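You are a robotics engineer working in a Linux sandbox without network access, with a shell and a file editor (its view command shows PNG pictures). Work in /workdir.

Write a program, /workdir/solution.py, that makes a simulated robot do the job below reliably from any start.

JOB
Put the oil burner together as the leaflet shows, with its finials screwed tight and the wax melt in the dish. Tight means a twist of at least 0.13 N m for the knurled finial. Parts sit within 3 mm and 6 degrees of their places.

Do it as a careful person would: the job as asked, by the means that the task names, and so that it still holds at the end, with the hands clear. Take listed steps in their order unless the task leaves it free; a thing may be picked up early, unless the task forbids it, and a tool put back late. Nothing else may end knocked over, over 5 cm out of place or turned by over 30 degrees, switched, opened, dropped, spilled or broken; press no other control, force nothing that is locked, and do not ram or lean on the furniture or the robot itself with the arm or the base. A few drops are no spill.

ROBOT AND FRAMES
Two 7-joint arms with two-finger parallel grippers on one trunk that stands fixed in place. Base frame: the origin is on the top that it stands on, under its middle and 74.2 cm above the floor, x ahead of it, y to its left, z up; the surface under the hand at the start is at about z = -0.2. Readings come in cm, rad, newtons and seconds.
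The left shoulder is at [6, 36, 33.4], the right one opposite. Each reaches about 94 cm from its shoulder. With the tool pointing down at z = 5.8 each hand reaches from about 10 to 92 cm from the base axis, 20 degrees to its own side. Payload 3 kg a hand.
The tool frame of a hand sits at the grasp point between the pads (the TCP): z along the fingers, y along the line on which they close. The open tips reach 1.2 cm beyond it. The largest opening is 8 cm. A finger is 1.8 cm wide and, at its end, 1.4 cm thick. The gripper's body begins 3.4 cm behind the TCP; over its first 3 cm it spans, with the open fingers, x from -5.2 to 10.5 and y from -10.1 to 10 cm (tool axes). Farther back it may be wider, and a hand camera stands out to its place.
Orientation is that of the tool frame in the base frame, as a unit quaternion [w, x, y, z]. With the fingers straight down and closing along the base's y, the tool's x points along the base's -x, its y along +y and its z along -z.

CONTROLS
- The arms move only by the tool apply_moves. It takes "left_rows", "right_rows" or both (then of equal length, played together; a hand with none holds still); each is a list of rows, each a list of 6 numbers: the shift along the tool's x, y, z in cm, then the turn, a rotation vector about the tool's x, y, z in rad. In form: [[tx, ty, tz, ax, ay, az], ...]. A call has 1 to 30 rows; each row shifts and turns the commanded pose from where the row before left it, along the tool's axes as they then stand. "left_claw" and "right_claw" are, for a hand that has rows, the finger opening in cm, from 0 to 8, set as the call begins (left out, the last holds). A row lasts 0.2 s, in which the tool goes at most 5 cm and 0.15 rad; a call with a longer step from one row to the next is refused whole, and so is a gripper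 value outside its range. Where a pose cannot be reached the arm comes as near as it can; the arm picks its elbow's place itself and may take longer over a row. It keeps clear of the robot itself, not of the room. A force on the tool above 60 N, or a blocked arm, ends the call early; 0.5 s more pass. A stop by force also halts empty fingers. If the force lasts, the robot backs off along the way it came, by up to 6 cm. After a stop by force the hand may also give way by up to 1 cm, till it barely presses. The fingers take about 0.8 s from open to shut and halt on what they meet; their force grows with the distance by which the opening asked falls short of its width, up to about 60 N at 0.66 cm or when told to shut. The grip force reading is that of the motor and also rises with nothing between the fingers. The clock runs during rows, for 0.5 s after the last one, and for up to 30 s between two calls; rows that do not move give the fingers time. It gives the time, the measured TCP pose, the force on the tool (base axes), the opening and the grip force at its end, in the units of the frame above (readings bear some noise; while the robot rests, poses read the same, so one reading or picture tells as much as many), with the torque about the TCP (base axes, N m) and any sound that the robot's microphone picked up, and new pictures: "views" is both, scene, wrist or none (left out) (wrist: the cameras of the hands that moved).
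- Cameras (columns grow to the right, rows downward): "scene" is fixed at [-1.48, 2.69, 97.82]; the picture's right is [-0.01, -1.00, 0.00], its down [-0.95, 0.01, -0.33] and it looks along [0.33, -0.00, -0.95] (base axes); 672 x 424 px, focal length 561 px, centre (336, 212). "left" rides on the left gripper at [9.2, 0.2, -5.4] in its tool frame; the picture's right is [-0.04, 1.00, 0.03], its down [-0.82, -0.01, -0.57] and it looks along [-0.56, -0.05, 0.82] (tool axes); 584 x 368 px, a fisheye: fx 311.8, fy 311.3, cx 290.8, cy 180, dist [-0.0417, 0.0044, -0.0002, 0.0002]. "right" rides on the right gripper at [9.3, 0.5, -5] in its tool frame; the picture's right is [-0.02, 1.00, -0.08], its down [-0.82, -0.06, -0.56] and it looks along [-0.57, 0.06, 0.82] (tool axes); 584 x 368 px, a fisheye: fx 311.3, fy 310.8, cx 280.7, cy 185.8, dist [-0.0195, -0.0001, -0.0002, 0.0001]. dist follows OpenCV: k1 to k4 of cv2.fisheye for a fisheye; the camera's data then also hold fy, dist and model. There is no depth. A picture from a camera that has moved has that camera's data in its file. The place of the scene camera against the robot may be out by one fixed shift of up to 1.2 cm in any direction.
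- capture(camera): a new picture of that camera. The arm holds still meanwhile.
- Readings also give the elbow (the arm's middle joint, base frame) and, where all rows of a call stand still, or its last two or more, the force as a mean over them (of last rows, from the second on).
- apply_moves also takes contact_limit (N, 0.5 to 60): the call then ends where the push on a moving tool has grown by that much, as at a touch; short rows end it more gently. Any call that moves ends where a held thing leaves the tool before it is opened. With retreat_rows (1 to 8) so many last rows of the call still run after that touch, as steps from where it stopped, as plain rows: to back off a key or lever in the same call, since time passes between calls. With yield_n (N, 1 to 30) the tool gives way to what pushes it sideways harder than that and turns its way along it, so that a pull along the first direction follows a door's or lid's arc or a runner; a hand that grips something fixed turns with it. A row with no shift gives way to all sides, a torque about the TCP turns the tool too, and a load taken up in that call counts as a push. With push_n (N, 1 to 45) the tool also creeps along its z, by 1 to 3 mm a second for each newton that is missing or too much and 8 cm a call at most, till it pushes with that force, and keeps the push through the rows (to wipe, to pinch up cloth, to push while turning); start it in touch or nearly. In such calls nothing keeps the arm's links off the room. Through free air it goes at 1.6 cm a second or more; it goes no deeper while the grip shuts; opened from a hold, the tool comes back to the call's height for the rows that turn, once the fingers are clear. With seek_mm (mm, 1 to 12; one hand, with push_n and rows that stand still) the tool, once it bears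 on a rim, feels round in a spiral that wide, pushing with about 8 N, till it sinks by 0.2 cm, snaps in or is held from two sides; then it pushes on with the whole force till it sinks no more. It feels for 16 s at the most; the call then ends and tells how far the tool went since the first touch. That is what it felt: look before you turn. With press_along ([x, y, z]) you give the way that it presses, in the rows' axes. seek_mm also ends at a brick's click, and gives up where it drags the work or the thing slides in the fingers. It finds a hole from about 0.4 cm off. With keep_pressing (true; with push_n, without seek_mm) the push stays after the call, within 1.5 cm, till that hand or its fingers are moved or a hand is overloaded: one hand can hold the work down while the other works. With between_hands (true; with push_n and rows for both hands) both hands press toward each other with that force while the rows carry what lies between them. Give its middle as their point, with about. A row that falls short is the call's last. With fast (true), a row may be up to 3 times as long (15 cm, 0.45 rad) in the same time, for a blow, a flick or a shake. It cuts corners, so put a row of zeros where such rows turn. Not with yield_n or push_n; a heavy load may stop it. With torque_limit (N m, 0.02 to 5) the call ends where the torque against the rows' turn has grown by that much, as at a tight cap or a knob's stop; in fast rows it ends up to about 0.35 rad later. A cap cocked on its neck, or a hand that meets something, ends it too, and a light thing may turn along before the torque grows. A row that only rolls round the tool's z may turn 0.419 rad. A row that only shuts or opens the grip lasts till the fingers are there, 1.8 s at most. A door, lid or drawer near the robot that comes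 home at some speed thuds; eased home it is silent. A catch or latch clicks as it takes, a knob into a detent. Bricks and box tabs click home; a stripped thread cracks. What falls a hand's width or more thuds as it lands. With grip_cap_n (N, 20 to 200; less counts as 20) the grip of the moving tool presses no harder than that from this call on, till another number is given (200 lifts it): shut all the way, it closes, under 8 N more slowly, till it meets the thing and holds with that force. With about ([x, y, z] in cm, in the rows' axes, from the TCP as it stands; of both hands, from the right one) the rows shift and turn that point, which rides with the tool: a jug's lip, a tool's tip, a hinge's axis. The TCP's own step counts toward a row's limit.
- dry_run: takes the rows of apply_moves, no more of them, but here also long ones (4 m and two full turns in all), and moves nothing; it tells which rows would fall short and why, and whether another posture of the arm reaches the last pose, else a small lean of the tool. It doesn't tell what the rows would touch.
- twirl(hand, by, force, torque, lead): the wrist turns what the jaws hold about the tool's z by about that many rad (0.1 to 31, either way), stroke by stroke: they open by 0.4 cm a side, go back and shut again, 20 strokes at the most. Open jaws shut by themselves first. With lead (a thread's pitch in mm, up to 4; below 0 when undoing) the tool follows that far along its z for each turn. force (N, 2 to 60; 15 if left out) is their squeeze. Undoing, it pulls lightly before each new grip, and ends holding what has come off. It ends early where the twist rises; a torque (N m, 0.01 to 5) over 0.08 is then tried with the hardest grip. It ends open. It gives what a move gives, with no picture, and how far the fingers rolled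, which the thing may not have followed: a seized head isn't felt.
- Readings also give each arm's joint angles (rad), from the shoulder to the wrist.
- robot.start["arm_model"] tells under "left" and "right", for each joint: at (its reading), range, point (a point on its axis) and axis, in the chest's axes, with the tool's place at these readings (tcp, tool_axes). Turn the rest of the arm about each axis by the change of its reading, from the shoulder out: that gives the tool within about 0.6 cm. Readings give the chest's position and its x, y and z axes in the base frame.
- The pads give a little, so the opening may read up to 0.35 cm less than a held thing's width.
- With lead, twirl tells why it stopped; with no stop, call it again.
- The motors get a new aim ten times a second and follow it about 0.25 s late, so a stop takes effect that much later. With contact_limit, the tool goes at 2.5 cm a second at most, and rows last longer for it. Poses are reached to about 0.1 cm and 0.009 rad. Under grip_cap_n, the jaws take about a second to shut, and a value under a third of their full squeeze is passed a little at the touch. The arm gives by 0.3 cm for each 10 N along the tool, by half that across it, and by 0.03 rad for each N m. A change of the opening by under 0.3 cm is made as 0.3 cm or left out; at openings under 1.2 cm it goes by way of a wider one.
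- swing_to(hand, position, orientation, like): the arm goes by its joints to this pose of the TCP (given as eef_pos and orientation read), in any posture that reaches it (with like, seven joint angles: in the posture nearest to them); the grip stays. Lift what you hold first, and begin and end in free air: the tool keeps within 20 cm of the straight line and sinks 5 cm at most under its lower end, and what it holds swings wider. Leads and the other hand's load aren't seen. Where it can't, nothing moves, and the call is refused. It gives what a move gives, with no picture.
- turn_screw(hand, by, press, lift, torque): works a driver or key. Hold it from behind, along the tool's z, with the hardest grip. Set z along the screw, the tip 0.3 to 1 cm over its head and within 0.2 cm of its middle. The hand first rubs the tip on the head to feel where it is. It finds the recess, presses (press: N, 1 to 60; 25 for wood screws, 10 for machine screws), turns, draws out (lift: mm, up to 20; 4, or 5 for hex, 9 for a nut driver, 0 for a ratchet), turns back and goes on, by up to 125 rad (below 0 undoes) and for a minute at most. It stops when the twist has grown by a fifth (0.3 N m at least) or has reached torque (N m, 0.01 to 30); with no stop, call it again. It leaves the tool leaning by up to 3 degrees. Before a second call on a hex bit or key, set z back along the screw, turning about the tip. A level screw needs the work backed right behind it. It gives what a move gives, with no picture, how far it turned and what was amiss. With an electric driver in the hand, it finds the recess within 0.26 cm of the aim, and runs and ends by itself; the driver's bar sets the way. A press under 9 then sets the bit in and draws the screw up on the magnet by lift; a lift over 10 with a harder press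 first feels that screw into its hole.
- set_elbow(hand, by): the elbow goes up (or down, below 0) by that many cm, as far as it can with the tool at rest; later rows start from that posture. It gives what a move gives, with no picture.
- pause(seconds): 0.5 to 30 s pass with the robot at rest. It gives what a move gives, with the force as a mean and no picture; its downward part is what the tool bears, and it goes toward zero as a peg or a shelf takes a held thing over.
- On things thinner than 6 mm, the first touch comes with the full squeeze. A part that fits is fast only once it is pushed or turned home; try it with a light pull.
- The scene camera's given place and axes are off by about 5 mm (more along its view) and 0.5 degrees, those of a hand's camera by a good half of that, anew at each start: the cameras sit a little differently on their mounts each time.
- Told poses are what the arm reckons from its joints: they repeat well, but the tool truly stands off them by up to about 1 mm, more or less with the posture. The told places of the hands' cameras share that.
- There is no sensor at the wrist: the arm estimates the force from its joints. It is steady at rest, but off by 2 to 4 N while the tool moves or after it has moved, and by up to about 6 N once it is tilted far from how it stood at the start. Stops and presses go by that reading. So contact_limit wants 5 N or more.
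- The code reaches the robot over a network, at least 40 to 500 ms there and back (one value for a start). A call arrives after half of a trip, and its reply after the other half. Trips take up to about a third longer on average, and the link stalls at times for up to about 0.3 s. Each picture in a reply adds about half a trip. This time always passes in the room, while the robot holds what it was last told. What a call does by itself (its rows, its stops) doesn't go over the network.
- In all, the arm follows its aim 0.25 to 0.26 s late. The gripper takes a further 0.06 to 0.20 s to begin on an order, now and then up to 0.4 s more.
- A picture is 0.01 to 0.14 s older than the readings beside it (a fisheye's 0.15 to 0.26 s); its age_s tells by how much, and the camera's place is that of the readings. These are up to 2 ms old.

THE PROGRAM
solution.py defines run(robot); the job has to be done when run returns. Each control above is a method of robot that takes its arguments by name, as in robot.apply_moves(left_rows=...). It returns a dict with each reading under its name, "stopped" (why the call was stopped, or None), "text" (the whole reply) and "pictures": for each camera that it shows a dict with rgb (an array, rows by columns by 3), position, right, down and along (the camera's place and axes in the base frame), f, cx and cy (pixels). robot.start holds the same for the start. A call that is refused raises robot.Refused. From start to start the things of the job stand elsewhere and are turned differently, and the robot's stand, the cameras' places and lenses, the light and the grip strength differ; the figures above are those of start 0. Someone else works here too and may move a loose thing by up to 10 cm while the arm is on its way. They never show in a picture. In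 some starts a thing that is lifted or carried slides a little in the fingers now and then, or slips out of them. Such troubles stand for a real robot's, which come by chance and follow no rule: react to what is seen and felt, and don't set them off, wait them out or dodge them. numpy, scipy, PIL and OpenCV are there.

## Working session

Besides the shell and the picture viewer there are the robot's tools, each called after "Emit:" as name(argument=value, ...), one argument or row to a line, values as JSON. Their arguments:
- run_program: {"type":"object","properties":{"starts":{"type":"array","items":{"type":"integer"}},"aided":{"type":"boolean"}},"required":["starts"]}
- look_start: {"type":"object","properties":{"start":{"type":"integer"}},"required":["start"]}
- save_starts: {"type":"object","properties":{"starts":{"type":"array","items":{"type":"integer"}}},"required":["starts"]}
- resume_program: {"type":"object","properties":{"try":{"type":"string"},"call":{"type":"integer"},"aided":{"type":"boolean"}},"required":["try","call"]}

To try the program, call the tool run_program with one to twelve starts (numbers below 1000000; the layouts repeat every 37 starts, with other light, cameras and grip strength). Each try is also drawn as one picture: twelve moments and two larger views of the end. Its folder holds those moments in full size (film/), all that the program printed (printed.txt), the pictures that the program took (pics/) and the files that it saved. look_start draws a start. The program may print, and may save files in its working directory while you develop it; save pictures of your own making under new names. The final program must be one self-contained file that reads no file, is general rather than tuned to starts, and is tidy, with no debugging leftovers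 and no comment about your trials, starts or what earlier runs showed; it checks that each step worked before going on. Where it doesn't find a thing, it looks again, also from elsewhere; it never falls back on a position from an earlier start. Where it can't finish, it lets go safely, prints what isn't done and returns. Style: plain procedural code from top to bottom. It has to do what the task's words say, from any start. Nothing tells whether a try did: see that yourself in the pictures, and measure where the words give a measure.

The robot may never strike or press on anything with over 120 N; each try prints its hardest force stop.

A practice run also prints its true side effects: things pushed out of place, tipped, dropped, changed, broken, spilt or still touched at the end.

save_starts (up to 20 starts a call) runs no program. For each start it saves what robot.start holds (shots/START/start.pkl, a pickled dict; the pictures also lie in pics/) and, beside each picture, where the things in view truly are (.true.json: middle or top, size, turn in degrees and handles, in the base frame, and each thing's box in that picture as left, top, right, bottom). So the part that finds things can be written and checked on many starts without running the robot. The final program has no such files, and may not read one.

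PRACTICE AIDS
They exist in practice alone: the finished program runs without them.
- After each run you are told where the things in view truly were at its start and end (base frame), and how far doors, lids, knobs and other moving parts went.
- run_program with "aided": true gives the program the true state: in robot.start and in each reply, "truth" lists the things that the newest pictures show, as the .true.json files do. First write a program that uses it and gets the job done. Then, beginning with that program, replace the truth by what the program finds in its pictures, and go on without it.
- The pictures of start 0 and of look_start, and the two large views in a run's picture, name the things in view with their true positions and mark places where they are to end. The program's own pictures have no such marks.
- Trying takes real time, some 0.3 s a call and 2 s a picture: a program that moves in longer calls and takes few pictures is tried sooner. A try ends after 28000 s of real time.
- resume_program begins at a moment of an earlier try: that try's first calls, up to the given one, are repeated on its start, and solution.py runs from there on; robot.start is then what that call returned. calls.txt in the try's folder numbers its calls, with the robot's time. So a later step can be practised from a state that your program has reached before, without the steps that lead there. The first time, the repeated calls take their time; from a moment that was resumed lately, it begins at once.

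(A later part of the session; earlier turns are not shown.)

```bash
cd /workdir; cat src/d_fit.py src/e_find.py
```

```text
# ---------------------------------------------------------------- fitting outlines

def circle(centre, radius, spokes):
    """Edge points, each a row of its place and its direction."""
    return np.hstack([centre + radius * spokes, np.cross(Z, spokes)])


def flanks(centre, radius, heights, eye):
    """The two edges of an upright cylinder as seen from the eye."""
    toward = eye - centre
    half = np.arccos(min(radius / flat(toward), 1))
    sides = heading(np.arctan2(toward[1], toward[0]) + np.array([half, -half]))
    return np.array([np.r_[centre + radius * side + h * Z, way * Z]
                     for side, way in zip(sides, (1, -1)) for h in heights])


def base_outline(base, eye):
    edges = [[np.r_[PLATE_HALF * side + t * np.cross(Z, side), np.cross(Z, side)]
              for side in around(4) for t in np.linspace(-3.2, 3.2, 14)]]
    if base.bare:
        wire = circle(GALLERY_HEIGHT * Z, GALLERY_RADIUS, around(40))
        across = np.hstack([GALLERY_WIRE * unit(np.cross(wire[:, 3:], wire[:, :3] - eye)), np.zeros((40, 3))])
        edges += [wire + across, wire - across]
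        edges += [flanks(ROD_CIRCLE * spoke, ROD_RADIUS, np.linspace(0.5, 8.2, 16), eye) for spoke in around(3)]
    return np.vstack(edges)


def rim(centre, radius, thickness, spokes, eye, hole=False):
    """The edge of a flat piece: the lower one where its wall shows, else the upper one."""
    edges = circle(centre, radius, spokes)
    shows = (((eye - edges[:, :3]) * spokes).sum(1) > 0) != hole
    edges[:, 2] += thickness * ~shows
    edges[:, 3:] *= -1 if hole else 1
    return edges


def ring_outline(ring, eye):
    edges = [rim(0, ring.bore, ring.height, around(36), eye, hole=True)]
    for angle in np.radians([0, 120, 240]):
        lug = ROD_CIRCLE * heading(angle)
        edges += [rim(0, ring.radius, ring.height, heading(angle + np.linspace(0.35, 1.75, 12)), eye),
                  rim(lug, LUG_RADIUS, ring.height, heading(angle + np.linspace(-2, 2, 12)), eye),
                  rim(lug, HOLE_RADIUS, ring.height, around(6), eye, hole=True)]
    return np.vstack(edges)


def round_outline(part, eye):
    spokes = around(int(16 + 10 * part.radius))
    near = spokes @ eye > part.radius
    glass = part.name == "shield"
    edges = [circle(part.low * Z, part.radius, spokes[near | (eye[2] < part.low) | glass])]
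    if near.any():
        heights = np.arange(part.low + 0.15, part.high - 0.1, 0.3)
        edges.append(flanks(np.zeros(3), part.radius, heights, eye))
    if part.name == "column":
        edges += [circle(height * Z, part.radius, spokes[near]) for height in (FERRULE, part.height - FERRULE)]
    if part.name == "finial":
        middle = (part.height - part.top) * Z
        sight = unit(eye - middle)
        side = unit(np.cross(sight, Z + 1e-6 * X))
        outward = spokes @ [side, np.cross(sight, side), sight]
        dome = np.hstack([middle + part.top * outward, np.cross(sight, outward)])
        edges.append(dome[outward[:, 2] > 0])
    else:
        edges.append(circle(part.high * Z, part.top, spokes[near | (eye[2] > part.high) | glass]))
        if part.bore and eye[2] > part.high:
            edges.append(circle(part.high * Z, part.bore, spokes[::2]))
    return np.vstack(edges)


def make_part(name, p, R, scale):
    return changed(KINDS[name], name=name, p=p, R=R, scale=scale,
                   outline=ring_outline if name == "ring" else round_outline)


def trace(view, thing):
    """The thing's edge points in its own frame, their pixels, and the normals there."""
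    edges = thing.outline(thing, to_local(thing, view.eye))
    spots = pixels(view, to_world(thing, edges[:, :3]))
    along = unit(pixels(view, to_world(thing, edges[:, :3] + 0.01 * edges[:, 3:])) - spots)
    return edges[:, :3], spots, along[:, ::-1] * [-1, 1]


def strips(spots, normals, steps):
    """For each spot a strip of pixels, four wide, at these steps along its normal."""
    return (spots[:, None, None] + steps[:, None, None] * normals[:, None, None]
            + np.arange(-1.5, 2)[:, None] * (normals[:, ::-1] * [-1, 1])[:, None, None])


def nearest_edges(view, spots, normals, reach):
    """How far along its normal each spot lies from a sharp edge, and the weight of that edge."""
    steps = np.arange(-reach - 1, reach + 1.01, 0.25)
    profiles = sample(view.tone, strips(spots, normals, steps)).mean(2)
    slope = 4 * np.linalg.norm(ndimage.gaussian_filter1d(profiles, 2.5, axis=1, order=1), axis=2)
    before, here, after = slope[:, :-2], slope[:, 1:-1], slope[:, 2:]
    merit = (here >= before) * (here > after) * np.sqrt(here) * np.exp(-0.85 * (steps[1:-1] / reach) ** 2)
    best = np.arange(len(spots)), merit.argmax(1)
    between = (before - after)[best] / (2 * (before - 2 * here + after)[best] - 1e-9)
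    weight = np.minimum(here[best] / 0.4, 1) * (merit[best] > 0) * sample(view.clear, spots)
    return steps[1:-1][best[1]] + 0.25 * np.clip(between, -1, 1), weight


def nudged(thing, by):
    return changed(thing, p=thing.p + by[:3], R=turn(by[3:6]) @ thing.R, scale=thing.scale + by[6])


def fit_edges(views, thing, spread, reaches, mount=None):
    """Draw the thing's outline onto the edges in the views.

    spread says how free its shift, turn and scale are, then the camera's mount if one is given.
    Gives the thing and the mount.
    """
    spread = np.array(spread, float)
    free = np.flatnonzero(spread)

    def state(values):
        by = np.zeros(13)
        by[free] = values * spread[free]
        if mount is None:
            return nudged(thing, by), None, views
        return nudged(thing, by), mount + by[7:], [aimed(view, mount + by[7:]) for view in views]

    def across(values, traces):
        moved, _, seen_from = state(values)
        return np.concatenate([((pixels(view, to_world(moved, points)) - spots) * normals).sum(1)
                               for view, (points, spots, normals) in zip(seen_from, traces)])

    values = np.zeros(len(free))
    for reach in reaches:
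        moved, _, seen_from = state(values)
        traces = [trace(view, moved) for view in seen_from]
        offset, weight = np.hstack([nearest_edges(view, spots, normals, reach)
                                    for view, (_, spots, normals) in zip(views, traces)])
        slopes = np.stack([across(values + 0.001 * axis, traces) / 0.001 for axis in np.eye(len(free))], 1)
        step = np.zeros(len(free))
        for tolerance in np.geomspace(reach / 2, max(0.4, reach / 6), 6):
            trust = weight ** 2 / (1 + ((offset - slopes @ step) / tolerance) ** 2) / 4
            step = np.linalg.solve(slopes.T * trust @ slopes + np.eye(len(free)), slopes.T @ (trust * offset) - values)
        values = values + step
    return state(values)[:2]


def edge_share(views, thing):
    """The share of the thing's visible outline that lies along edges, however faint."""
    hits, seen = 0.0, 1e-9
    for view in views:
        _, spots, normals = trace(view, thing)
        offset, _ = nearest_edges(view, spots, normals, 3)
        patches = sample(view.tone, strips(spots + offset[:, None] * normals, normals, np.arange(-1.5, 2)))
        across, along = [((patches.mean(axis).transpose(0, 2, 1) @ [-1, -1, 1, 1]) ** 2).sum(1) for axis in (2, 1)]
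        clear = sample(view.clear, spots)
        hits += (clear * np.exp(-0.3 * offset ** 2) * (across - along) / (across + along + 0.2)).sum()
        seen += clear.sum()
    return hits / seen


# ---------------------------------------------------------------- board and base

def find_board(views, white):
    """A first guess of the burner's base from the green board that it sits on, or None."""
    points = grid(np.arange(5, 60, 0.4), np.arange(-55, 58, 0.4), 0.4)[:, :, 0]
    greens = [(((view.tint - white).sum(2) < -0.15) & (view.tint[..., 0] - white[0] < -0.07)).astype(np.float32)
              for view in views]
    green = ndimage.gaussian_filter(mean_over_views(views, greens, points)[0], 2)
    window = grid(np.arange(-85, 86), np.arange(-85, 86)) * 0.4
    best, base = 0.5, None
    for R in spin(Z, np.radians(np.arange(-25, 25.1, 0.5))):
        shape = (np.abs(window @ R[:2, :2]) < BOARD_HALF - 0.5).all(2)
        cover = cv2.filter2D(green, -1, shape / shape.sum(), borderType=cv2.BORDER_CONSTANT)
        if cover.max() > best:
            best, middle = cover.max(), points.reshape(-1, 3)[cover.argmax()]
            base = Record(p=middle + R @ [-BOARD_AHEAD, 0, PLATE_THICK], R=R, scale=1.0,
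                          outline=base_outline, bare=True)
    return base


def calibrate(views, base):
    """Fit the bare base and the camera's true mount together, starting from the brass gallery."""
    shifts = grid(np.arange(-2.5, 2.5, 0.1), np.arange(-2.5, 2.5, 0.1), GALLERY_HEIGHT).reshape(-1, 3)
    sightings = []
    for view in views:
        spots = [pixels(view, base.p + shifts[:, None] + (GALLERY_RADIUS + out) * around(24)) for out in (0, -0.7, 0.7)]
        on, inside, outside = [sample(view.tint[..., 0] - view.tint[..., 1], ring) for ring in spots]
        score = (np.clip(on - np.maximum(inside, outside), -0.3, 0.3) * sample(view.clear, spots[0])).mean(1)
        if score.max() > 0.1:
            sightings.append((view, pixels(view, base.p + shifts[score.argmax()])))

    def misses(values):
        centre = base.p + values[:3] + GALLERY_HEIGHT * Z
        return np.concatenate([pixels(aimed(view, values[3:]), centre) - spot for view, spot in sightings]
                              + [values / np.repeat([2, 0.4, 0.01], 3)])

    values = least_squares(misses, np.zeros(9), loss="soft_l1").x
    spread = [0.5, 0.5, 0.5, 0, 0, 0.03, 0.03] + [0.3] * 3 + [0.01] * 3
    return fit_edges(views, changed(base, p=base.p + values[:3]), spread, (6, 5, 4, 3, 2, 2), values[3:])


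# ---------------------------------------------------------------- finding parts

def floor_height(job, points, margin=0.0):
    """The height of the table, the board or the base's plate under these points."""
    local = to_local(job.base, points)[..., :2]
    off_board = (np.abs(local - [BOARD_AHEAD, 0]) > BOARD_HALF + margin).any(-1)
    off_plate = (np.abs(local) > PLATE_HALF + margin).any(-1)
    return job.base.p[2] - job.base.scale * (PLATE_THICK * off_plate + BOARD_THICK * off_board)


def on_floor(job, points):
    return points * [1, 1, 0] + floor_height(job, points)[..., None] * Z


def middle_of(part):
    return to_world(part, part.height / 2 * Z)


def coloured(job, view, name):
    """The view with a map of how much each pixel looks like this kind of part."""
    kind, tint = KINDS[name], view.tint - job.white
    if kind.hue is None:
        # The glass only warms what lies behind it; across the board's green, table and board read alike.
        warmth = tint @ unit(job.green[::-1] * [-1, 1]) / kind.vivid
        colour = np.clip(warmth, -1, 2.5)
    else:
        hue = np.degrees(np.arctan2(tint[..., 1:], tint[..., :1]))
        off = np.abs((hue - kind.hue + 180) % 360 - 180).min(2)
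        colour = np.clip(2 * flat(tint) / kind.vivid - 1, 0, 1) * np.clip((32 - off) / 14, 0, 1)
    colour = colour.astype(np.float32)
    tone = np.dstack([view.tone, 2 * colour]) if kind.hue is None else view.tone
    return changed(view, colour=colour, tone=tone)


def outside_by(part, points):
    """Roughly how far these points lie outside the part's material."""
    local = to_local(part, points)
    sideways = flat(local) - part.radius
    if part.name == "ring":
        lugs = flat(local[..., None, :] - ROD_CIRCLE * around(3)).min(-1) - LUG_RADIUS
        sideways = np.minimum(np.maximum(sideways, part.bore - flat(local)), lugs)
    return np.maximum(sideways, np.abs(local[..., 2] - part.height / 2) - part.height / 2)


def resting_poses(name, scale, fallen):
    """The ways in which such a part may rest on a floor, with its middle over the origin."""
    kind = KINDS[name]
    if name == "ring":
        foot = (0 if fallen else RAIL_HEIGHT) * Z
        return [make_part(name, foot, R, scale) for R in spin(Z, np.radians(np.arange(0, 120, 10)))]
    if fallen and kind.height > 4:
        return [make_part(name, kind.radius * Z - kind.height / 2 * R[:, 2], R, scale)
                for R in turn(around(24)[:12] * np.pi / 2)]
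    return [make_part(name, np.zeros(3), np.eye(3), scale)]


def colour_guesses(job, views, name, corner, far_corner, count, fallen=False):
    """The poses in this area that best match the part's colour, the best first."""
    cell = 0.3
    points = on_floor(job, grid(*[np.arange(a - 7, b + 7, cell) for a, b in zip(corner[:2], far_corner)], 0)[:, :, 0])
    window = grid(np.arange(-23, 24) * cell, np.arange(-23, 24) * cell, 0)[:, :, 0]
    maps = [view.colour for view in views]
    if name == "shield":
        maps = [np.clip(colour, -0.5, 1) * (cv2.dilate(colour, np.ones((5, 5))) < 2.3) for colour in maps]
    poses, slices, scores = resting_poses(name, job.base.scale, fallen), {}, []
    for pose in poses:
        shares = (0.2, 0.5, 0.8) if pose.height > 4 else (0.55,) if name in ("finial", "melt") else (0.9,)
        heights = {round(to_world(pose, share * pose.height * Z)[2], 2) for share in shares}
        score = 0.0
        for height in heights:
            if height not in slices:
                colour, seen = mean_over_views(views, maps, points + height * Z)
                slices[height] = colour * np.minimum(seen / min(len(views), 2), 1)
            distance = outside_by(pose, window + height * Z)
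            inside, halo = distance < 0, (distance > 0.4) & (distance < 1.2)
            if name == "shield":
                inside &= distance > -0.6
            sides = [halo & (window @ side > 0) for side in around(4)]
            score = score + np.array([cv2.filter2D(slices[height], -1, inside / inside.sum() - side / side.sum())
                                      for side in sides])
        scores.append(score.min(0) / len(heights))
    best, which = np.max(scores, 0), np.argmax(scores, 0)
    peaks = 23 + np.argwhere(((best == ndimage.maximum_filter(best, 9)) & (best > 0.06))[23:-23, 23:-23])
    peaks = sorted(map(tuple, peaks), key=lambda at: -best[at])[:count]
    return [changed(poses[which[at]], p=poses[which[at]].p + points[at]) for at in peaks]


def snap_to_colour(views, part, reach):
    """The part shifted to where its colour best fills its silhouette, with that contrast."""
    span = np.linspace(-reach, reach, 2 * int(reach / 0.15) + 1)
    shifts = grid(span, span, 0).reshape(-1, 3)
    total, seen = np.zeros(len(shifts)), 5.0
    for view in views:
        points, spots, normals = trace(view, part)
        beyond = ((spots - spots[:, None]) * normals[:, None]).sum(2)
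        way = 1.0 * (beyond.max(1) < 0.7) - (beyond.min(1) > -0.7)
        outward = 2.5 * (way[:, None] * normals)[way != 0]
        spots = pixels(view, to_world(part, points[way != 0]) + shifts[:, None])
        contrast = np.tanh((sample(view.colour, spots - outward) - sample(view.colour, spots + outward)) / 0.4)
        clear = sample(view.clear, spots)
        total, seen = total + (contrast * clear).sum(1), seen + clear.sum(1)
    score = total / seen
    return changed(part, p=part.p + shifts[score.argmax()], colour=score.max())


def best_views(views, point, count):
    """The nearest views that show this point, if any do."""
    showing = [view for view in views if sample(view.clear, pixels(view, point[None]))[0] > 0.5] or views
    return sorted(showing, key=lambda view: np.linalg.norm(view.eye - point))[:count]


def turned_about_middle(part, vector):
    middle = middle_of(part)
    return changed(part, p=middle + turn(vector) @ (part.p - middle), R=turn(vector) @ part.R)


def rated(views, part):
    """The part with how well colour and edges bear it out; one that is half out of sight counts less."""
    part = changed(snap_to_colour(views, part, 0), edges=edge_share(views, part))
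    in_sight = max(sample(view.clear, trace(view, part)[1]).mean() for view in views)
    return changed(part, rating=(part.colour + 2 * part.edges) / 3 * min(in_sight / 0.75, 1))


def may_rest(job, part):
    """Whether the part could stay like this: it lies, or there is a step for it to lean on."""
    under = middle_of(part) + (part.radius + 0.5) * around(12)
    on_cleats = np.abs(to_local(job.base, under)[:, :2]).max(1).min() < PLATE_HALF + 1.5
    return tilt(part.R) > 70 or part.name == "ring" or on_cleats or np.ptp(floor_height(job, under)) > 0.1


def refine(job, views, guess, thorough):
    """The part's pose by its edges: as guessed if that fits, else leaning or fallen."""
    views = best_views(views, middle_of(guess), 4)
    guess = changed(guess, rest=changed(guess, rest=None))
    is_ring = guess.name == "ring"
    level, _ = fit_edges(views, guess, [0.3, 0.3, 0.3 * is_ring, 0, 0, 0.2, 0], (5, 3, 2, 2))
    fits = [rated(views, level)]
    leans = [np.zeros(3)]
    if thorough:
        leans += list(around(6) * min(0.4, 1.2 / guess.height))
        if guess.name in ("finial", "melt"):
            leans += [axis * angle for axis in around(8) for angle in (1.0, 1.6, 2.1)]
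    for lean in leans:
        free = snap_to_colour(views, turned_about_middle(level, lean), 0.45)
        free, _ = fit_edges(views, free, [0.5] * 3 + [0.25] * 3 + [0], (7, 5, 3, 2, 2))
        if np.linalg.norm(free.p - level.p) > 0.25 or tilt(level.R.T @ free.R) > 8:
            fits.append(rated(views, free))
    return max(fits, key=lambda fit: fit.rating - (0 if fit is fits[0] else 0.05 if may_rest(job, fit) else 0.22))


def search(job, views, name, corner, far_corner, fallen=False):
    """What looks like this kind of part in this area, the best first."""
    wanted = KINDS[name].count
    guesses = colour_guesses(job, views, name, corner, far_corner, 25 if name == "shield" else wanted + 6, fallen)
    guesses = [snap_to_colour(best_views(views, middle_of(guess), 5), guess, 1.2) for guess in guesses]
    guesses = sorted(guesses, key=lambda guess: -guess.colour)[:wanted + 3]
    found = [refine(job, views, guess, False) for guess in guesses if guess.colour > 0.2]
    return sorted(found, key=lambda part: -part.rating)
```

```bash
cd /workdir; cat src/f_room.py src/g_arm.py src/h_move.py src/i_plan.py
```

```text
# ---------------------------------------------------------------- what is in the way

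def find_leaflet(job, views):
    """The leaflet's face as a pose: the leaning plane behind the board on which the views agree."""
    greys = [np.log(view.tone.mean(2) + 1) for view in views]
    prints = [np.clip((cv2.GaussianBlur(grey, (0, 0), 2.5) - cv2.GaussianBlur(grey, (0, 0), 8)) / 0.05, -1, 1)
              * view.clear for view, grey in zip(views, greys)]
    face = grid(0, np.arange(-32, 32.1, 0.8), np.arange(1, 18, 0.8))[0]
    width = int(2 * LEAFLET_HALF / 0.8)
    planes = []
    for swivel, behind in grid(np.radians(np.arange(-9, 9.1, 1.5)), np.arange(0.1, 12, 0.3)).reshape(-1, 2):
        R = job.base.R @ spin(Z, swivel) @ spin(Y, LEAFLET_LEAN)
        foot = on_floor(job, to_world(job.base, (BOARD_AHEAD + BOARD_HALF[0] + behind) * X))
        seen = np.array([sample(image, pixels(view, foot + face @ R.T)) for view, image in zip(views, prints)])
        agreement = (seen.sum(0) ** 2 - 1.3 * (seen ** 2).sum(0)).sum(1)
        score = ndimage.gaussian_filter1d(np.convolve(agreement, np.ones(width), "same"), 3)
        planes.append(Record(p=foot + face[score.argmax(), 0, 1] * R[:, 1], R=R, scale=1.0, score=score.max()))
    leaflet = max(planes, key=lambda plane: plane.score)
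    # The edges of the dark plan in its lowest row tell how far to the side it stands.
    shifts = np.outer(np.arange(-4, 4, 0.2), Y)
    bands = grid(0, LEAFLET_PLAN + np.array([-4, -3, 3, 4]), np.arange(2, 7, 0.5))
    light = mean_over_views(views, greys, to_world(leaflet, shifts[:, None, None] + bands))[0].mean(2)
    return changed(leaflet, p=to_world(leaflet, shifts[np.argmax(light @ [1, -1, -1, 1])]))


def open_ground(job, view):
    """The pixels that show bare table or board: smooth, of their colours, and joined to the board's surround."""
    tint = cv2.GaussianBlur(view.tint, (0, 0), 1.5) - job.white
    greenness = np.clip(tint @ job.green / (job.green @ job.green), 0, 1)
    grey = cv2.GaussianBlur(view.tone.mean(2), (0, 0), 1)
    smooth = np.hypot(*np.gradient(grey)) < 0.13
    plain = ndimage.binary_erosion(smooth & (flat(tint - greenness[..., None] * job.green) < 0.17), iterations=2)
    labels, _ = ndimage.label(plain)
    seeds = on_floor(job, to_world(job.base, grid(np.arange(-16, 18), np.arange(-36, 37), 0).reshape(-1, 3)))
    spots = np.round(pixels(view, seeds))
    columns, rows = spots[sample(view.clear, spots) > 0.5].astype(int).T
    ground = (np.bincount(labels[rows, columns], minlength=labels.max() + 1) > 8)[labels] & plain
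    return ndimage.binary_dilation(ground, iterations=4).astype(np.float32)


def find_clutter(job, views):
    """The cells over the table in which no view sees through to bare ground, and which of them are filled."""
    ground = on_floor(job, grid(np.arange(9, 70, 1.5), np.arange(-66, 62, 1.5), 0))
    cells = ground + np.arange(0, 30, 1.5)[:, None] * Z
    share, seen = mean_over_views(views, [open_ground(job, view) for view in views], cells)
    filled = np.logical_and.accumulate((share < 0.15) & (seen > 0.5), axis=2)
    filled = ndimage.binary_opening(filled, np.ones((2, 2, 2)))
    off_board = np.abs(to_local(job.base, ground)[..., :2] - [BOARD_AHEAD, 0]) > BOARD_HALF + 3
    filled &= off_board.any(-1) & ((ground[..., 0] > 18) | (np.abs(ground[..., 1]) > 47))
    local = to_local(job.leaflet, ground)
    return cells, filled & ((np.abs(local[..., 1]) > LEAFLET_HALF + 3) | (local[..., 0] < -8))


def balls(centres, radius):
    centres = np.reshape(centres, (-1, 3))
    return np.c_[centres, np.full(len(centres), radius)]


def clutter_balls(cells, filled, parts):
    """A generous skin round whatever stands on the table besides the parts and what they hide."""
    by_parts = np.min([flat(cells - middle_of(part)) - part.radius for part in parts], axis=0, initial=np.inf)
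    labels, count = ndimage.label(filled & (by_parts > 2))
    stands_alone = np.bincount(labels[(by_parts > 7) | (cells[..., 2] > 7)], minlength=count + 1) > 0
    filled = stands_alone[labels] & (labels > 0)
    filled = filled | (filled[..., :1] & (cells[..., 2] < 10))
    filled = ndimage.binary_dilation(filled) & (cells[..., 2] < 29)
    return balls(cells[filled & ~ndimage.binary_erosion(filled, border_value=1)], 1.2)


def leaflet_balls(leaflet):
    length = LEAFLET_HEIGHT / np.cos(LEAFLET_LEAN)
    face = grid(1.75, np.linspace(-1, 1, 28) * (LEAFLET_HALF - 1.6), np.linspace(0, length - 1, 20))
    edges = to_world(leaflet, grid(0.2, [-LEAFLET_HALF, LEAFLET_HALF], np.linspace(0, length, 50)))
    under_edges = np.linspace(edges * [1, 1, 0], edges, 12)[..., ::4, :]
    return np.vstack([balls(to_world(leaflet, face), 2), balls(edges, 0.45), balls(under_edges, 0.4)])


def robot_balls(job):
    """The camera post, the parked left arm and the feet of both arms, as wide as the controller takes them."""
    _, _, joints, axes = forward(job.arms["left"], job.now["left_joint angles"])
    found = [balls([(0, 0, 0), (0, 0, 3.5)], 5.5), balls(grid(np.arange(-11.5, 7, 1.5), [-1.7, 0, 1.7], 10), 1.4),
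             balls(grid(0, 0, np.arange(12, 70, 2)), 2.5),
             balls(joints[0, 1] + np.outer([-7, 0, 7], axes[0, 1]), 6),
             balls([np.linspace(joints[0, a], joints[0, a + 2], 8) for a in (1, 3)], 7)]
    for hand, girth in (("left", 10.8), ("right", 9.3)):
        foot = job.arms[hand].point[0] * [1, 1, 0]
        found += [balls(foot + grid(0, 0, [0, 3, 6]), girth), balls(foot + 12 * Z, 10),
                  balls(foot + grid(0, 0, np.arange(15, 30, 3)), 8.2)]
    return np.vstack(found)


def board_balls(base):
    """The base's rods, and what is fixed to the board: the cleats, the ring's rails and the columns' pegs."""
    rods = ROD_CIRCLE * around(3)[:, None] + np.linspace(0, ROD_HEIGHT - 0.1, 18)[:, None] * Z
    across, along = [-6.55, 6.55], np.outer([-1, 1], np.linspace(4.1, 6.55, 5)).ravel()
    rails = np.linspace(4.7, 9.8, 12), RAILS_ASIDE + np.array([-0.5, 0.5]) * RAILS_APART
    rows = [(across, along), (along, across), rails, (-3.8, [13.0, 18.6, 24.2])]
    holders = np.vstack([grid(x, y, RAIL_HEIGHT - 0.5 - PLATE_THICK).reshape(-1, 3) for x, y in rows])
    return np.vstack([balls(to_world(base, rods), ROD_RADIUS), balls(to_world(base, holders), 0.4)])


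def part_balls(part):
    spokes = around(int(6 + 6 * part.radius))
    heights = np.linspace(part.low, part.high, int(2.5 + part.high - part.low))
    points = [part.radius * spokes + height * Z for height in heights] + [[part.height * Z]]
    if part.name == "ring":
        points += [ROD_CIRCLE * lug + LUG_RADIUS * around(8) + part.high * Z for lug in around(3)]
    return balls(to_world(part, np.vstack(points)), 0.0)


def obstacles(job, near, reach, but=None):
    """All that is known to be in the way near this point, as rows of centre and radius."""
    parts = [part_balls(part) for part in job.loose + job.fitted if part is not but]
    found = np.vstack([job.room, board_balls(job.base)] + parts)
    return found[flat(found[:, :3] - near) - found[:, 3] < reach]


def hand_boxes(gap):
    """Lowest and highest corners, in the tool frame, of boxes round the hand; the two pads come first."""
    boxes = []
    for x, inner, outer, back, front in ((0.9, 0, 1.45, -0.55, PAD_TIP), (1, 0.9, 2.1, -1.5, -0.3),
                                         (1.05, 1.05, 2.65, -3.4, -1.5)):
        boxes += [[(-x, gap / 2 + inner, back), (x, gap / 2 + outer, front)],
                  [(-x, -gap / 2 - outer, back), (x, -gap / 2 - inner, front)]]
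    return np.array(boxes + HAND_BODY)


def clearance(job, near, p, R, gap, held=None):
    """The least distance of the hand, and of what it holds, from these balls and from the floor."""
    boxes = hand_boxes(gap)
    if held is not None:
        load = part_balls(changed(held, low=0.0))[:, :3]
        boxes = np.concatenate([boxes, [[load.min(0), load.max(0)]]])
    middles, halves = boxes.mean(1), (boxes[:, 1] - boxes[:, 0]) / 2
    near = near[np.linalg.norm(near[:, :3] - p + 7 * R[:, 2], axis=1) - near[:, 3] < 17]
    beyond = np.abs(((near[:, :3] - p) @ R)[:, None] - middles) - halves
    distance = np.linalg.norm(np.maximum(beyond, 0), axis=2) + np.minimum(beyond.max(2), 0) - near[:, 3:]
    corners = p + (middles[:, None] + halves[:, None] * BOX_POINTS) @ R.T
    above = (corners[..., 2] - floor_height(job, corners, 0.3)).min(1)
    fingers = above[:6].min() if above[:6].min() < 0 else np.inf
    return min(distance.min(initial=np.inf), above[6:].min(), fingers)


def arm_clearance(job, near, joints):
    """The least distance of the right wrist and forearm from these balls."""
    p, R, points, _ = forward(job.arms["right"], joints)
    centres = np.vstack([p - WRIST_BEHIND * R[..., 2], *np.linspace(points[:, 5], points[:, 3], 6)[:3]])
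    near = near[(near[:, 2] > 8) & (flat(near[:, :3] - points[0, 0]) > 1)]
    distance = np.linalg.norm(centres[:, None] - near[:, :3], axis=2) - near[:, 3]
    return min(distance.min(initial=np.inf), centres[:, 2].min() - 1) - 6.5


# ---------------------------------------------------------------- the arm's joints

def load_arm(start, hand):
    model, chest = start["arm_model"][hand], np.array(start["chest position"])
    return Record(at=np.array(model["at"]), range=np.array(model["range"]), axis=unit(np.array(model["axis"])),
                  point=np.array(model["point"]) + chest, tcp=np.array(model["tcp"]) + chest,
                  R=turn(turn_of(np.transpose(model["tool_axes"]))))


def forward(arm, joints):
    """For rows of joint angles: the tool's places and axes, and the joints' places and axes."""
    joints = np.atleast_2d(joints)
    R, shift = np.tile(np.eye(3), (len(joints), 1, 1)), np.zeros(3)
    points, axes = [], []
    for point, axis, angles in zip(arm.point, arm.axis, (joints - arm.at).T):
        points.append(R @ point + shift)
        axes.append(R @ axis)
        R = R @ spin(axis, angles)
        shift = points[-1] - R @ point
    return R @ arm.tcp + shift, R @ arm.R, np.stack(points, 1), np.stack(axes, 1)


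def angle_about(axis, u, v):
    return np.arctan2(np.cross(u, v) @ axis, (u * v).sum(-1) - (u @ axis) * (v @ axis))


def two_turns(first, second, u, v, branch):
    """The angles about two crossing axes that take u to v, and where such angles exist."""
    cosine, normal = first @ second, np.cross(first, second)
    a = (v @ first - cosine * (u @ second)) / (1 - cosine ** 2)
    b = (u @ second - cosine * (v @ first)) / (1 - cosine ** 2)
    rest = ((u * u).sum(-1) - a * a - b * b - 2 * a * b * cosine) / (normal @ normal)
    between = np.outer(a, first) + np.outer(b, second) + np.outer(branch * np.sqrt(np.abs(rest)), normal)
    return angle_about(first, between, v), angle_about(second, u, between), rest >= 0


def strain(joints):
    """How awkward a posture is: the elbow swung aside or folded tight, the wrist twisted or bent back."""
    _, q2, q3, q4, q5, q6, _ = np.transpose(joints)
    return (12 * (np.sin(q2) * np.sin(q3)) ** 2 + 0.2 * q3 ** 2 + 8 * np.maximum(q4 - 2.95, 0)
            + 0.3 * q5 ** 2 + 3 * np.maximum(0.2 - q6, 0))


def posture(arm, p, R):
    """Joint angles for this tool pose with the elbow up, the wrist in front and room in every joint, or None."""
    axis, (shoulder, elbow, wrist) = arm.axis, arm.point[[0, 3, 5]]
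    d7, branch1, branch5 = grid(np.linspace(*arm.range[6], 120) - arm.at[6], [1, -1], [1, -1]).reshape(-1, 3).T
    R7 = R @ arm.R.T
    R6 = R7 @ spin(axis[6], -d7)
    reach = p + R7 @ (arm.point[6] - arm.tcp) + R6 @ (wrist - arm.point[6]) - shoulder
    upper, lower = np.linalg.norm(shoulder - elbow), np.linalg.norm(wrist - elbow)
    cosine = (upper ** 2 + lower ** 2 - (reach ** 2).sum(1)) / (2 * upper * lower)
    d4 = angle_about(axis[3], wrist - elbow, shoulder - elbow) % (2 * np.pi) - np.arccos(np.clip(cosine, -1, 1))
    R4 = spin(axis[3], d4)
    d5, d6, wrist_ok = two_turns(axis[4], axis[5], -np.einsum("nji,nj->ni", R6, reach),
                                 (shoulder - elbow) @ R4 + elbow - wrist, branch5)
    R3 = R6 @ (R4 @ spin(axis[4], d5) @ spin(axis[5], d6)).transpose(0, 2, 1)
    d1, d2, shoulder_ok = two_turns(axis[0], axis[1], axis[2][None], R3 @ axis[2], branch1)
    d3 = angle_about(axis[2], axis[3], (spin(axis[0], d1) @ spin(axis[1], d2)).transpose(0, 2, 1) @ R3 @ axis[3])
    middle = arm.range.mean(1)
    joints = (np.stack([d1, d2, d3, d4, d5, d6, d7], 1) + arm.at - middle + np.pi) % (2 * np.pi) - np.pi + middle
    room = np.minimum(joints - arm.range[:, 0], arm.range[:, 1] - joints) - [0.2, 0.1, 1.1, 0.025, 1.4, 0.1, 0.25]
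    joints = joints[(np.abs(cosine) < 1) & wrist_ok & shoulder_ok & (room > 0).all(1)
                    & (reach[:, 0] > 3) & (strain(joints) < 4)]
    return joints[strain(joints).argmin()] if len(joints) else None


# ---------------------------------------------------------------- moving

def pose(job, hand="right"):
    w, x, y, z = job.now[hand + "_orientation"]
    return np.array(job.now[hand + "_eef_pos"], float), Rotation.from_quat([x, y, z, w]).as_matrix()


def noted(job, reply):
    job.now = {**job.now, **reply}
    job.aim = pose(job)
    return reply


def play(job, rows, **options):
    """Run the rows; gives why they were stopped, or None."""
    for first in range(0, len(rows), 30):
        batch = np.array(rows[first:first + 30], float)
        p, R = job.aim
        for row in batch:
            p, R = p + R @ row[:3], R @ turn(row[3:])
        stopped = noted(job, job.robot.apply_moves(right_rows=batch.tolist(), **options))["stopped"]
        if not stopped and miss(job, p, R) < 0.25:
            # Rows count from the commanded pose, round which the measured one scatters from move to move.
            (now_p, now_R), share = pose(job), 0.3 * batch.any()
            job.aim = p + share * (now_p - p), R @ turn(share * turn_of(R.T @ now_R))
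        if job.held is not None and ("left the tool" in str(stopped) or not holds(job, job.held)):
            name, job.held = job.held.name, None
            raise Setback(f"the {name} slipped out of the fingers")
        if stopped:
            return stopped
    return None


def falls_short(job, rows):
    return "fall short" in job.robot.dry_run(right_rows=np.array(rows[:30]).tolist())["text"]


def swing(job, hand, p, R, joints):
    x, y, z, w = Rotation.from_matrix(R).as_quat().tolist()
    noted(job, job.robot.swing_to(hand=hand, position=p.tolist(), orientation=[w, x, y, z], like=joints))


def holds(job, part):
    return -0.6 < job.now["right_finger_gap"] - 2 * part.radius * part.scale < 0.6


def set_gap(job, gap, force=GRIP_FORCE):
    play(job, [np.zeros(6)], right_claw=float(min(gap, 8)), grip_cap_n=force)


def rows_through(poses, stride=4.5):
    """Rows along straight lines from each of these poses to the next."""
    rows = []
    for (p, R), (end_p, end_R) in zip(poses, poses[1:]):
        vector = turn_of(R.T @ end_R)
        count = int(max(np.linalg.norm(end_p - p) / stride, np.linalg.norm(vector) / 0.14)) + 1
        rows += [np.r_[(end_p - p) @ R @ turn(vector * i / count), vector] / count for i in range(count)]
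    return rows


def slide(job, p, R, stride=2.0, **options):
    """Move the tool along a straight line; gives why it was stopped, or None."""
    return play(job, rows_through([job.aim, (p, R)], stride), **options)


def miss(job, p, R):
    """How far the tool is from this pose, a turn counted as it shows 5 cm from the grasp point."""
    now_p, now_R = pose(job)
    return max(np.linalg.norm(now_p - p), 5 * np.linalg.norm(turn_of(now_R.T @ R)))


def settle(job, p, R, stride=2.0, **options):
    """Go to a pose close by, as exactly as the joints allow."""
    for _ in range(3):
        stopped = slide(job, p, R, stride, **options)
        if miss(job, p, R) < 0.1:
            return
        stride = min(stride, 0.15)
    if miss(job, p, R) > 0.25:
        raise Setback("the hand met something on its way" if stopped else "the arm did not reach its pose")


def sweep(arm, joints, end_joints):
    """Joint angles and tool poses, a row apart, on the straight way through joint space."""
    path = np.linspace(joints, end_joints, 200)
    places, axes = forward(arm, path)[:2]
    turns = np.linalg.norm(turn_of(axes[:-1].transpose(0, 2, 1) @ axes[1:]), axis=1)
    effort = np.cumsum(np.maximum(np.linalg.norm(np.diff(places, axis=0), axis=1) / 4, turns / 0.12))
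    marks = np.linspace(0, effort[-1], int(effort[-1]) + 2)[1:-1]
    return [(path[i], places[i], axes[i]) for i in np.searchsorted(effort, marks) + 1]


def path_through(job, stops):
    """The way through these poses, or None if one of them is out of reach. Steep legs of it are straight."""
    arm, joints, path = job.arms["right"], job.now["right_joint angles"], []
    here_p, here_R = pose(job)
    unrolled = posture(arm, here_p, here_R @ spin(Z, -joints[6]))
    if unrolled is not None:
        joints = np.r_[unrolled[:6], unrolled[6] + joints[6]]
    for p, R in stops:
        end_joints = posture(arm, p, R)
        if end_joints is None:
            return None
        if flat(p - here_p) < abs(p[2] - here_p[2]) and np.linalg.norm(R - here_R) < 0.2:
            path += list(zip(np.linspace(joints, end_joints, 6), np.linspace(here_p, p, 6), [R] * 6))[1:-1]
        else:
            path += sweep(arm, joints, end_joints)
        path.append((end_joints, p, R))
        joints, here_p, here_R = path[-1]
    return path


def rows_along(job, path):
    return rows_through([job.aim] + [(p, R) for _, p, R in path])


def follow(job, path):
    if play(job, rows_along(job, path)):
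        raise Setback("the arm was stopped on its way")


def raised(job, p, R, height):
    """The pose drawn back up to this height, and out from the shoulder to where the arm reaches it at ease."""
    arm = job.arms["right"]
    back = unit(Z - R[:, 2])
    p = p + back * max(height - p[2], 0) / back[2]
    for place in p + np.outer(range(0, 25, 3), unit((p - arm.point[0]) * [1, 1, 0])):
        joints = posture(arm, place, R)
        if joints is not None and joints[3] < 2.97:
            return place, R
    return p, R


def clear_path(job, p, R):
    """The lowest way to this pose that keeps clear of everything known."""
    here, gap = pose(job), job.now["right_finger_gap"]
    near = obstacles(job, (here[0] + p) / 2, flat(here[0] - p) / 2 + 35)
    ends = min(clearance(job, near, *here, gap, job.held), clearance(job, near, p, R, gap, job.held),
               arm_clearance(job, near, job.now["right_joint angles"]))
    best, most = None, min(0.5, ends - 0.5)
    for height in (0, 16, 21, 27, 35, 42):
        stops = [raised(job, *end, height) for end in (here, (p, R)) if end[0][2] < height - 1]
        path = path_through(job, stops + [(p, R)])
        if path is None:
            continue
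        room = min([clearance(job, near, *step[1:], gap, job.held) for step in path]
                   + [arm_clearance(job, near, [step[0] for step in path])])
        if room > most and falls_short(job, rows_along(job, path)):
            room = min(room - 2, 0.6)
        if room > most + (0 if best is None else 0.3):
            best, most = path, room
        if best is not None and most > min(2.5, ends - 0.3):
            break
    if best is None:
        raise Setback("there is no clear way for the arm")
    return best


def travel(job, p, R):
    path = clear_path(job, p, R)
    follow(job, path)
    elbows = forward(job.arms["right"], [path[-1][0], job.now["right_joint angles"]])[2][:, 3, 2]
    if elbows[0] > elbows[1] + 1.5:
        noted(job, job.robot.set_elbow(hand="right", by=float(elbows[0] - elbows[1])))
    if miss(job, p, R) > 0.8:
        swing(job, "right", p, R, path[-1][0].tolist())
    if miss(job, p, R) > 0.8:
        raise Setback("the arm did not reach its pose")


def look(job):
    """A picture from the hand camera, taken at rest."""
    play(job, [np.zeros(6)], views="wrist")
    view = make_view(job.now["pictures"]["right"], *pose(job), job.now["right_finger_gap"])
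    return masked(aimed(view, job.mount))


# ---------------------------------------------------------------- choosing poses

def failures(job, p, R):
    """How often a pose like this one has led to a setback in the present step."""
    return sum(np.linalg.norm(p - place) < 2.5 and np.linalg.norm(R - axes) < 0.7 for place, axes in job.failed)


def cheapest(job, choices, near, gap, wanted=1.5, least=0.15):
    """Of choices with a cost and poses, the best that the arm reaches with room round the hand, or None."""
    arm, best = job.arms["right"], None
    for choice in sorted(choices, key=lambda choice: choice.cost):
        if best is not None and choice.cost >= best.cost:
            break
        room = wanted
        for p, R in choice.poses:
            room = min(room, clearance(job, near, p, R, gap)) if room >= least else room
        if room < least or (best is not None and choice.cost + 3 * (wanted - room) ** 2 >= best.cost):
            continue
        postures = [posture(arm, *choice.poses[end]) for end in {0, len(choice.poses) - 1}]
        if any(joints is None for joints in postures) or np.ptp(postures, axis=0)[6] > 2:
            continue
        room = min(room, arm_clearance(job, near, postures))
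        cost = (choice.cost + 3 * (wanted - room) ** 2 + strain(postures).max() + 4 * failures(job, *choice.poses[0])
                + 0.1 * np.abs(postures[0] - job.now["right_joint angles"]).max())
        if room >= least and (best is None or cost < best.cost):
            best = changed(choice, cost=cost, room=room)
            job.chosen = best.poses[0]
    return best


def plan_look(job, target, sight, distance=17.0):
    """A free pose from which the camera sees the target about along this line of sight."""
    ray = unit(np.array([-0.53, 0, 0.85]))
    choices = []
    for yaw, pitch, back in grid(range(0, 360, 15), range(-20, 60, 10), (0, 4, 9, 16)).reshape(-1, 3):
        R = down(yaw, pitch)
        p = target - R @ (job.eye + (distance + back) * ray)
        choices.append(Record(poses=[(p, R)], cost=4 * np.linalg.norm(R @ ray - sight) + abs(pitch) / 60 + back / 8))
    best = cheapest(job, choices, obstacles(job, target, 45), job.now["right_finger_gap"], 2.5, 1.8)
    if best is None:
        raise Setback("there is no room to look")
    return best.poses[0]


def line_of_sight(yaw, slant):
    return heading(np.radians(yaw)) * np.sin(np.radians(slant)) - Z * np.cos(np.radians(slant))


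def opening_for(part):
    return min(2 * part.radius * part.scale + (1.2 if part.radius < 1 else 1.6), 8)


def tip_lift(job, part, p, R):
    """How far a tool at this part has to rise for its fingertips and its back block to clear the floor."""
    spans = np.outer([-1, 1], [part.radius, opening_for(part) / 2 + 1.45]).ravel()
    lowest = p + np.vstack([grid([-0.9, 0.9], spans, PAD_TIP).reshape(-1, 3), [-5.35, 0, -5.55]]) @ R.T
    return max((floor_height(job, lowest, 0.3) + 0.15 - lowest[:, 2]).max(), 0)


def grasp_pose(job, part, yaw, pitch):
    """The tool pose that has the pads on the part, and how far it is raised to clear what is below; or None."""
    R = part.R @ down(yaw, pitch)
    touch = part.hold * Z
    if part.name == "ring":
        touch = touch + 0.2 * heading(np.radians(yaw)) * np.cos(3 * np.radians(yaw))
    toward_corner = np.clip(-0.57 * R[2, 0], -0.4, 0.4) * (tilt(part.R) < 45)
    p = to_world(part, touch) - R @ [toward_corner, 0, 0.7]
    lift = tip_lift(job, part, p, R)
    if part.name == "ring" and clearance(job, board_balls(job.base), p, R, 2 * part.radius * part.scale) < -0.05:
        lift = max(lift, 0.55)
    return (p + lift * Z, R, lift) if lift < (0.7 if part.name == "ring" else 0.45) else None


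def in_hand(part, p, R):
    """The part's pose in the frame of a tool at this pose."""
    return changed(part, p=(part.p - p) @ R, R=R.T @ part.R)


def in_world(held, p, R):
    return changed(held, p=p + R @ held.p, R=R @ held.R)


def grasp_choices(job, part, step):
    """The grasps of the part, this many degrees apart; from a direct one it can go straight to its seat."""
    yaws, pitches = range(0, 360, step), range(-180, 180, step)
    if part.name == "ring":
        yaws, pitches = range(0, 360, 60), [0]
    choices = []
    for yaw, pitch in grid(yaws, pitches).reshape(-1, 2):
        grasp = grasp_pose(job, part, yaw, pitch) if abs(abs(pitch) - tilt(part.R)) < 61 else None
        if grasp is None or tilt(-grasp[1]) > 61:
            continue
        p, R, lift = grasp
        direct = pitch in PITCHES[part.name] and tilt(part.R) < 5
        # The share of the hand's pitch range that it takes to stand the part upright.
        needed = max(pitch / 45, -pitch / 30)
        cost = 3 * (not direct) + 25 * lift ** 2 + (tilt(-R) / 35) ** 2
        cost += min(max(needed ** 2, needed ** 3), 8 + needed)
        poses = [(p - back * R[:, 2], R) for back in (0, 2, 4, HOVER)]
        choices.append(Record(poses=poses, cost=cost, direct=direct, part=part))
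    return choices


def plan_grasp(job, part, like=None, step=10):
    """The best grasp of the part, with tool axes like these if given, or None."""
    choices = grasp_choices(job, part, step)
    if part.name == "finial" and tilt(part.R) > 15:
        # A finial is about as long as it is wide, so it can be moved into the open as if it stood upright.
        upright = changed(part, p=middle_of(part) - part.height / 2 * Z, R=np.eye(3))
        choices += [changed(choice, cost=choice.cost + 16, direct=False)
                    for choice in grasp_choices(job, upright, step)]
    for choice in [] if like is None else choices:
        choice.cost += 3 * np.linalg.norm(turn_of(like.T @ choice.poses[0][1]))
    best = cheapest(job, choices, obstacles(job, part.p, 40, but=part), opening_for(part))
    return plan_grasp(job, part, like, 5) if best is None and step > 5 else best


def plan_release(job, seats, leans=(0,), like=None):
    """The best tool pose that has the held part on one of these seats, leaning by one of these degrees."""
    held = job.held
    if held.name == "ring":
        # The ring pivots between the pads and levels itself as it lands.
        held = turned_about_middle(held, np.cross(Z, held.R[:, 2]))
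    else:
        side = unit(Y - held.R[1, 2] * held.R[:, 2])
        held = changed(held, R=np.c_[np.cross(side, held.R[:, 2]), side, held.R[:, 2]])
    choices = []
    for yaw, lean in np.radians(grid(range(0, 360, 120 if held.name == "ring" else 10), leans).reshape(-1, 2)):
        R = job.base.R @ spin(Z, yaw) @ spin(Y, lean) @ held.R.T
        foot = held.scale * (held.radius * abs(np.sin(lean)) + held.high * max(-np.cos(lean), 0))
        cost = 50 * lean ** 2 + (0 if like is None else 5 * np.linalg.norm(turn_of(like.T @ R)))
        for seat in seats if tilt(-R) < 65 else []:
            p = seat.p + foot * Z - R @ held.p
            lift = tip_lift(job, held, p, R)
            poses = [(p + (lift + up) * Z, R) for up in (0, 4)]
            choices.append(Record(poses=poses, cost=seat.cost + cost + 10 * lift, seat=seat))
    near = obstacles(job, seats[0].p, 60)
    near = near[(near[:, 2] > seats[0].p[2] + held.hold - 0.6) | (flat(near[:, :3] - job.base.p) > 7)]
    best = cheapest(job, choices, near, 2 * held.radius * held.scale + 0.6, least=0.05)
    if best is None:
        raise Setback(f"there is no room to put the {held.name} down")
    return best


def free_spots(job, part):
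    """Places on the board where this part can stand with room round it, the best first."""
    half = BOARD_HALF - part.radius - 2
    local = grid(BOARD_AHEAD + np.linspace(-half[0], half[0], 7), np.linspace(-half[1], half[1], 19), -PLATE_THICK)
    points = to_world(job.base, local[np.abs(local[..., :2]).max(-1) > PLATE_HALF + 3 + part.radius])
    near = obstacles(job, job.base.p, 45)
    near = near[near[:, 2] - near[:, 3] < 10]
    room = (flat(points[:, None] - near[:, :3]) - near[:, 3]).min(1) - part.radius
    reach = flat(points - job.arms["right"].point[0])
    cost = 100 * (room < 2) + np.maximum(5 - room, 0) + 2 * np.maximum(36 - reach, 0) + np.abs(reach - 44) / 10
    return [Record(p=points[i], R=job.base.R, cost=cost[i]) for i in np.argsort(cost)[:6]]
```

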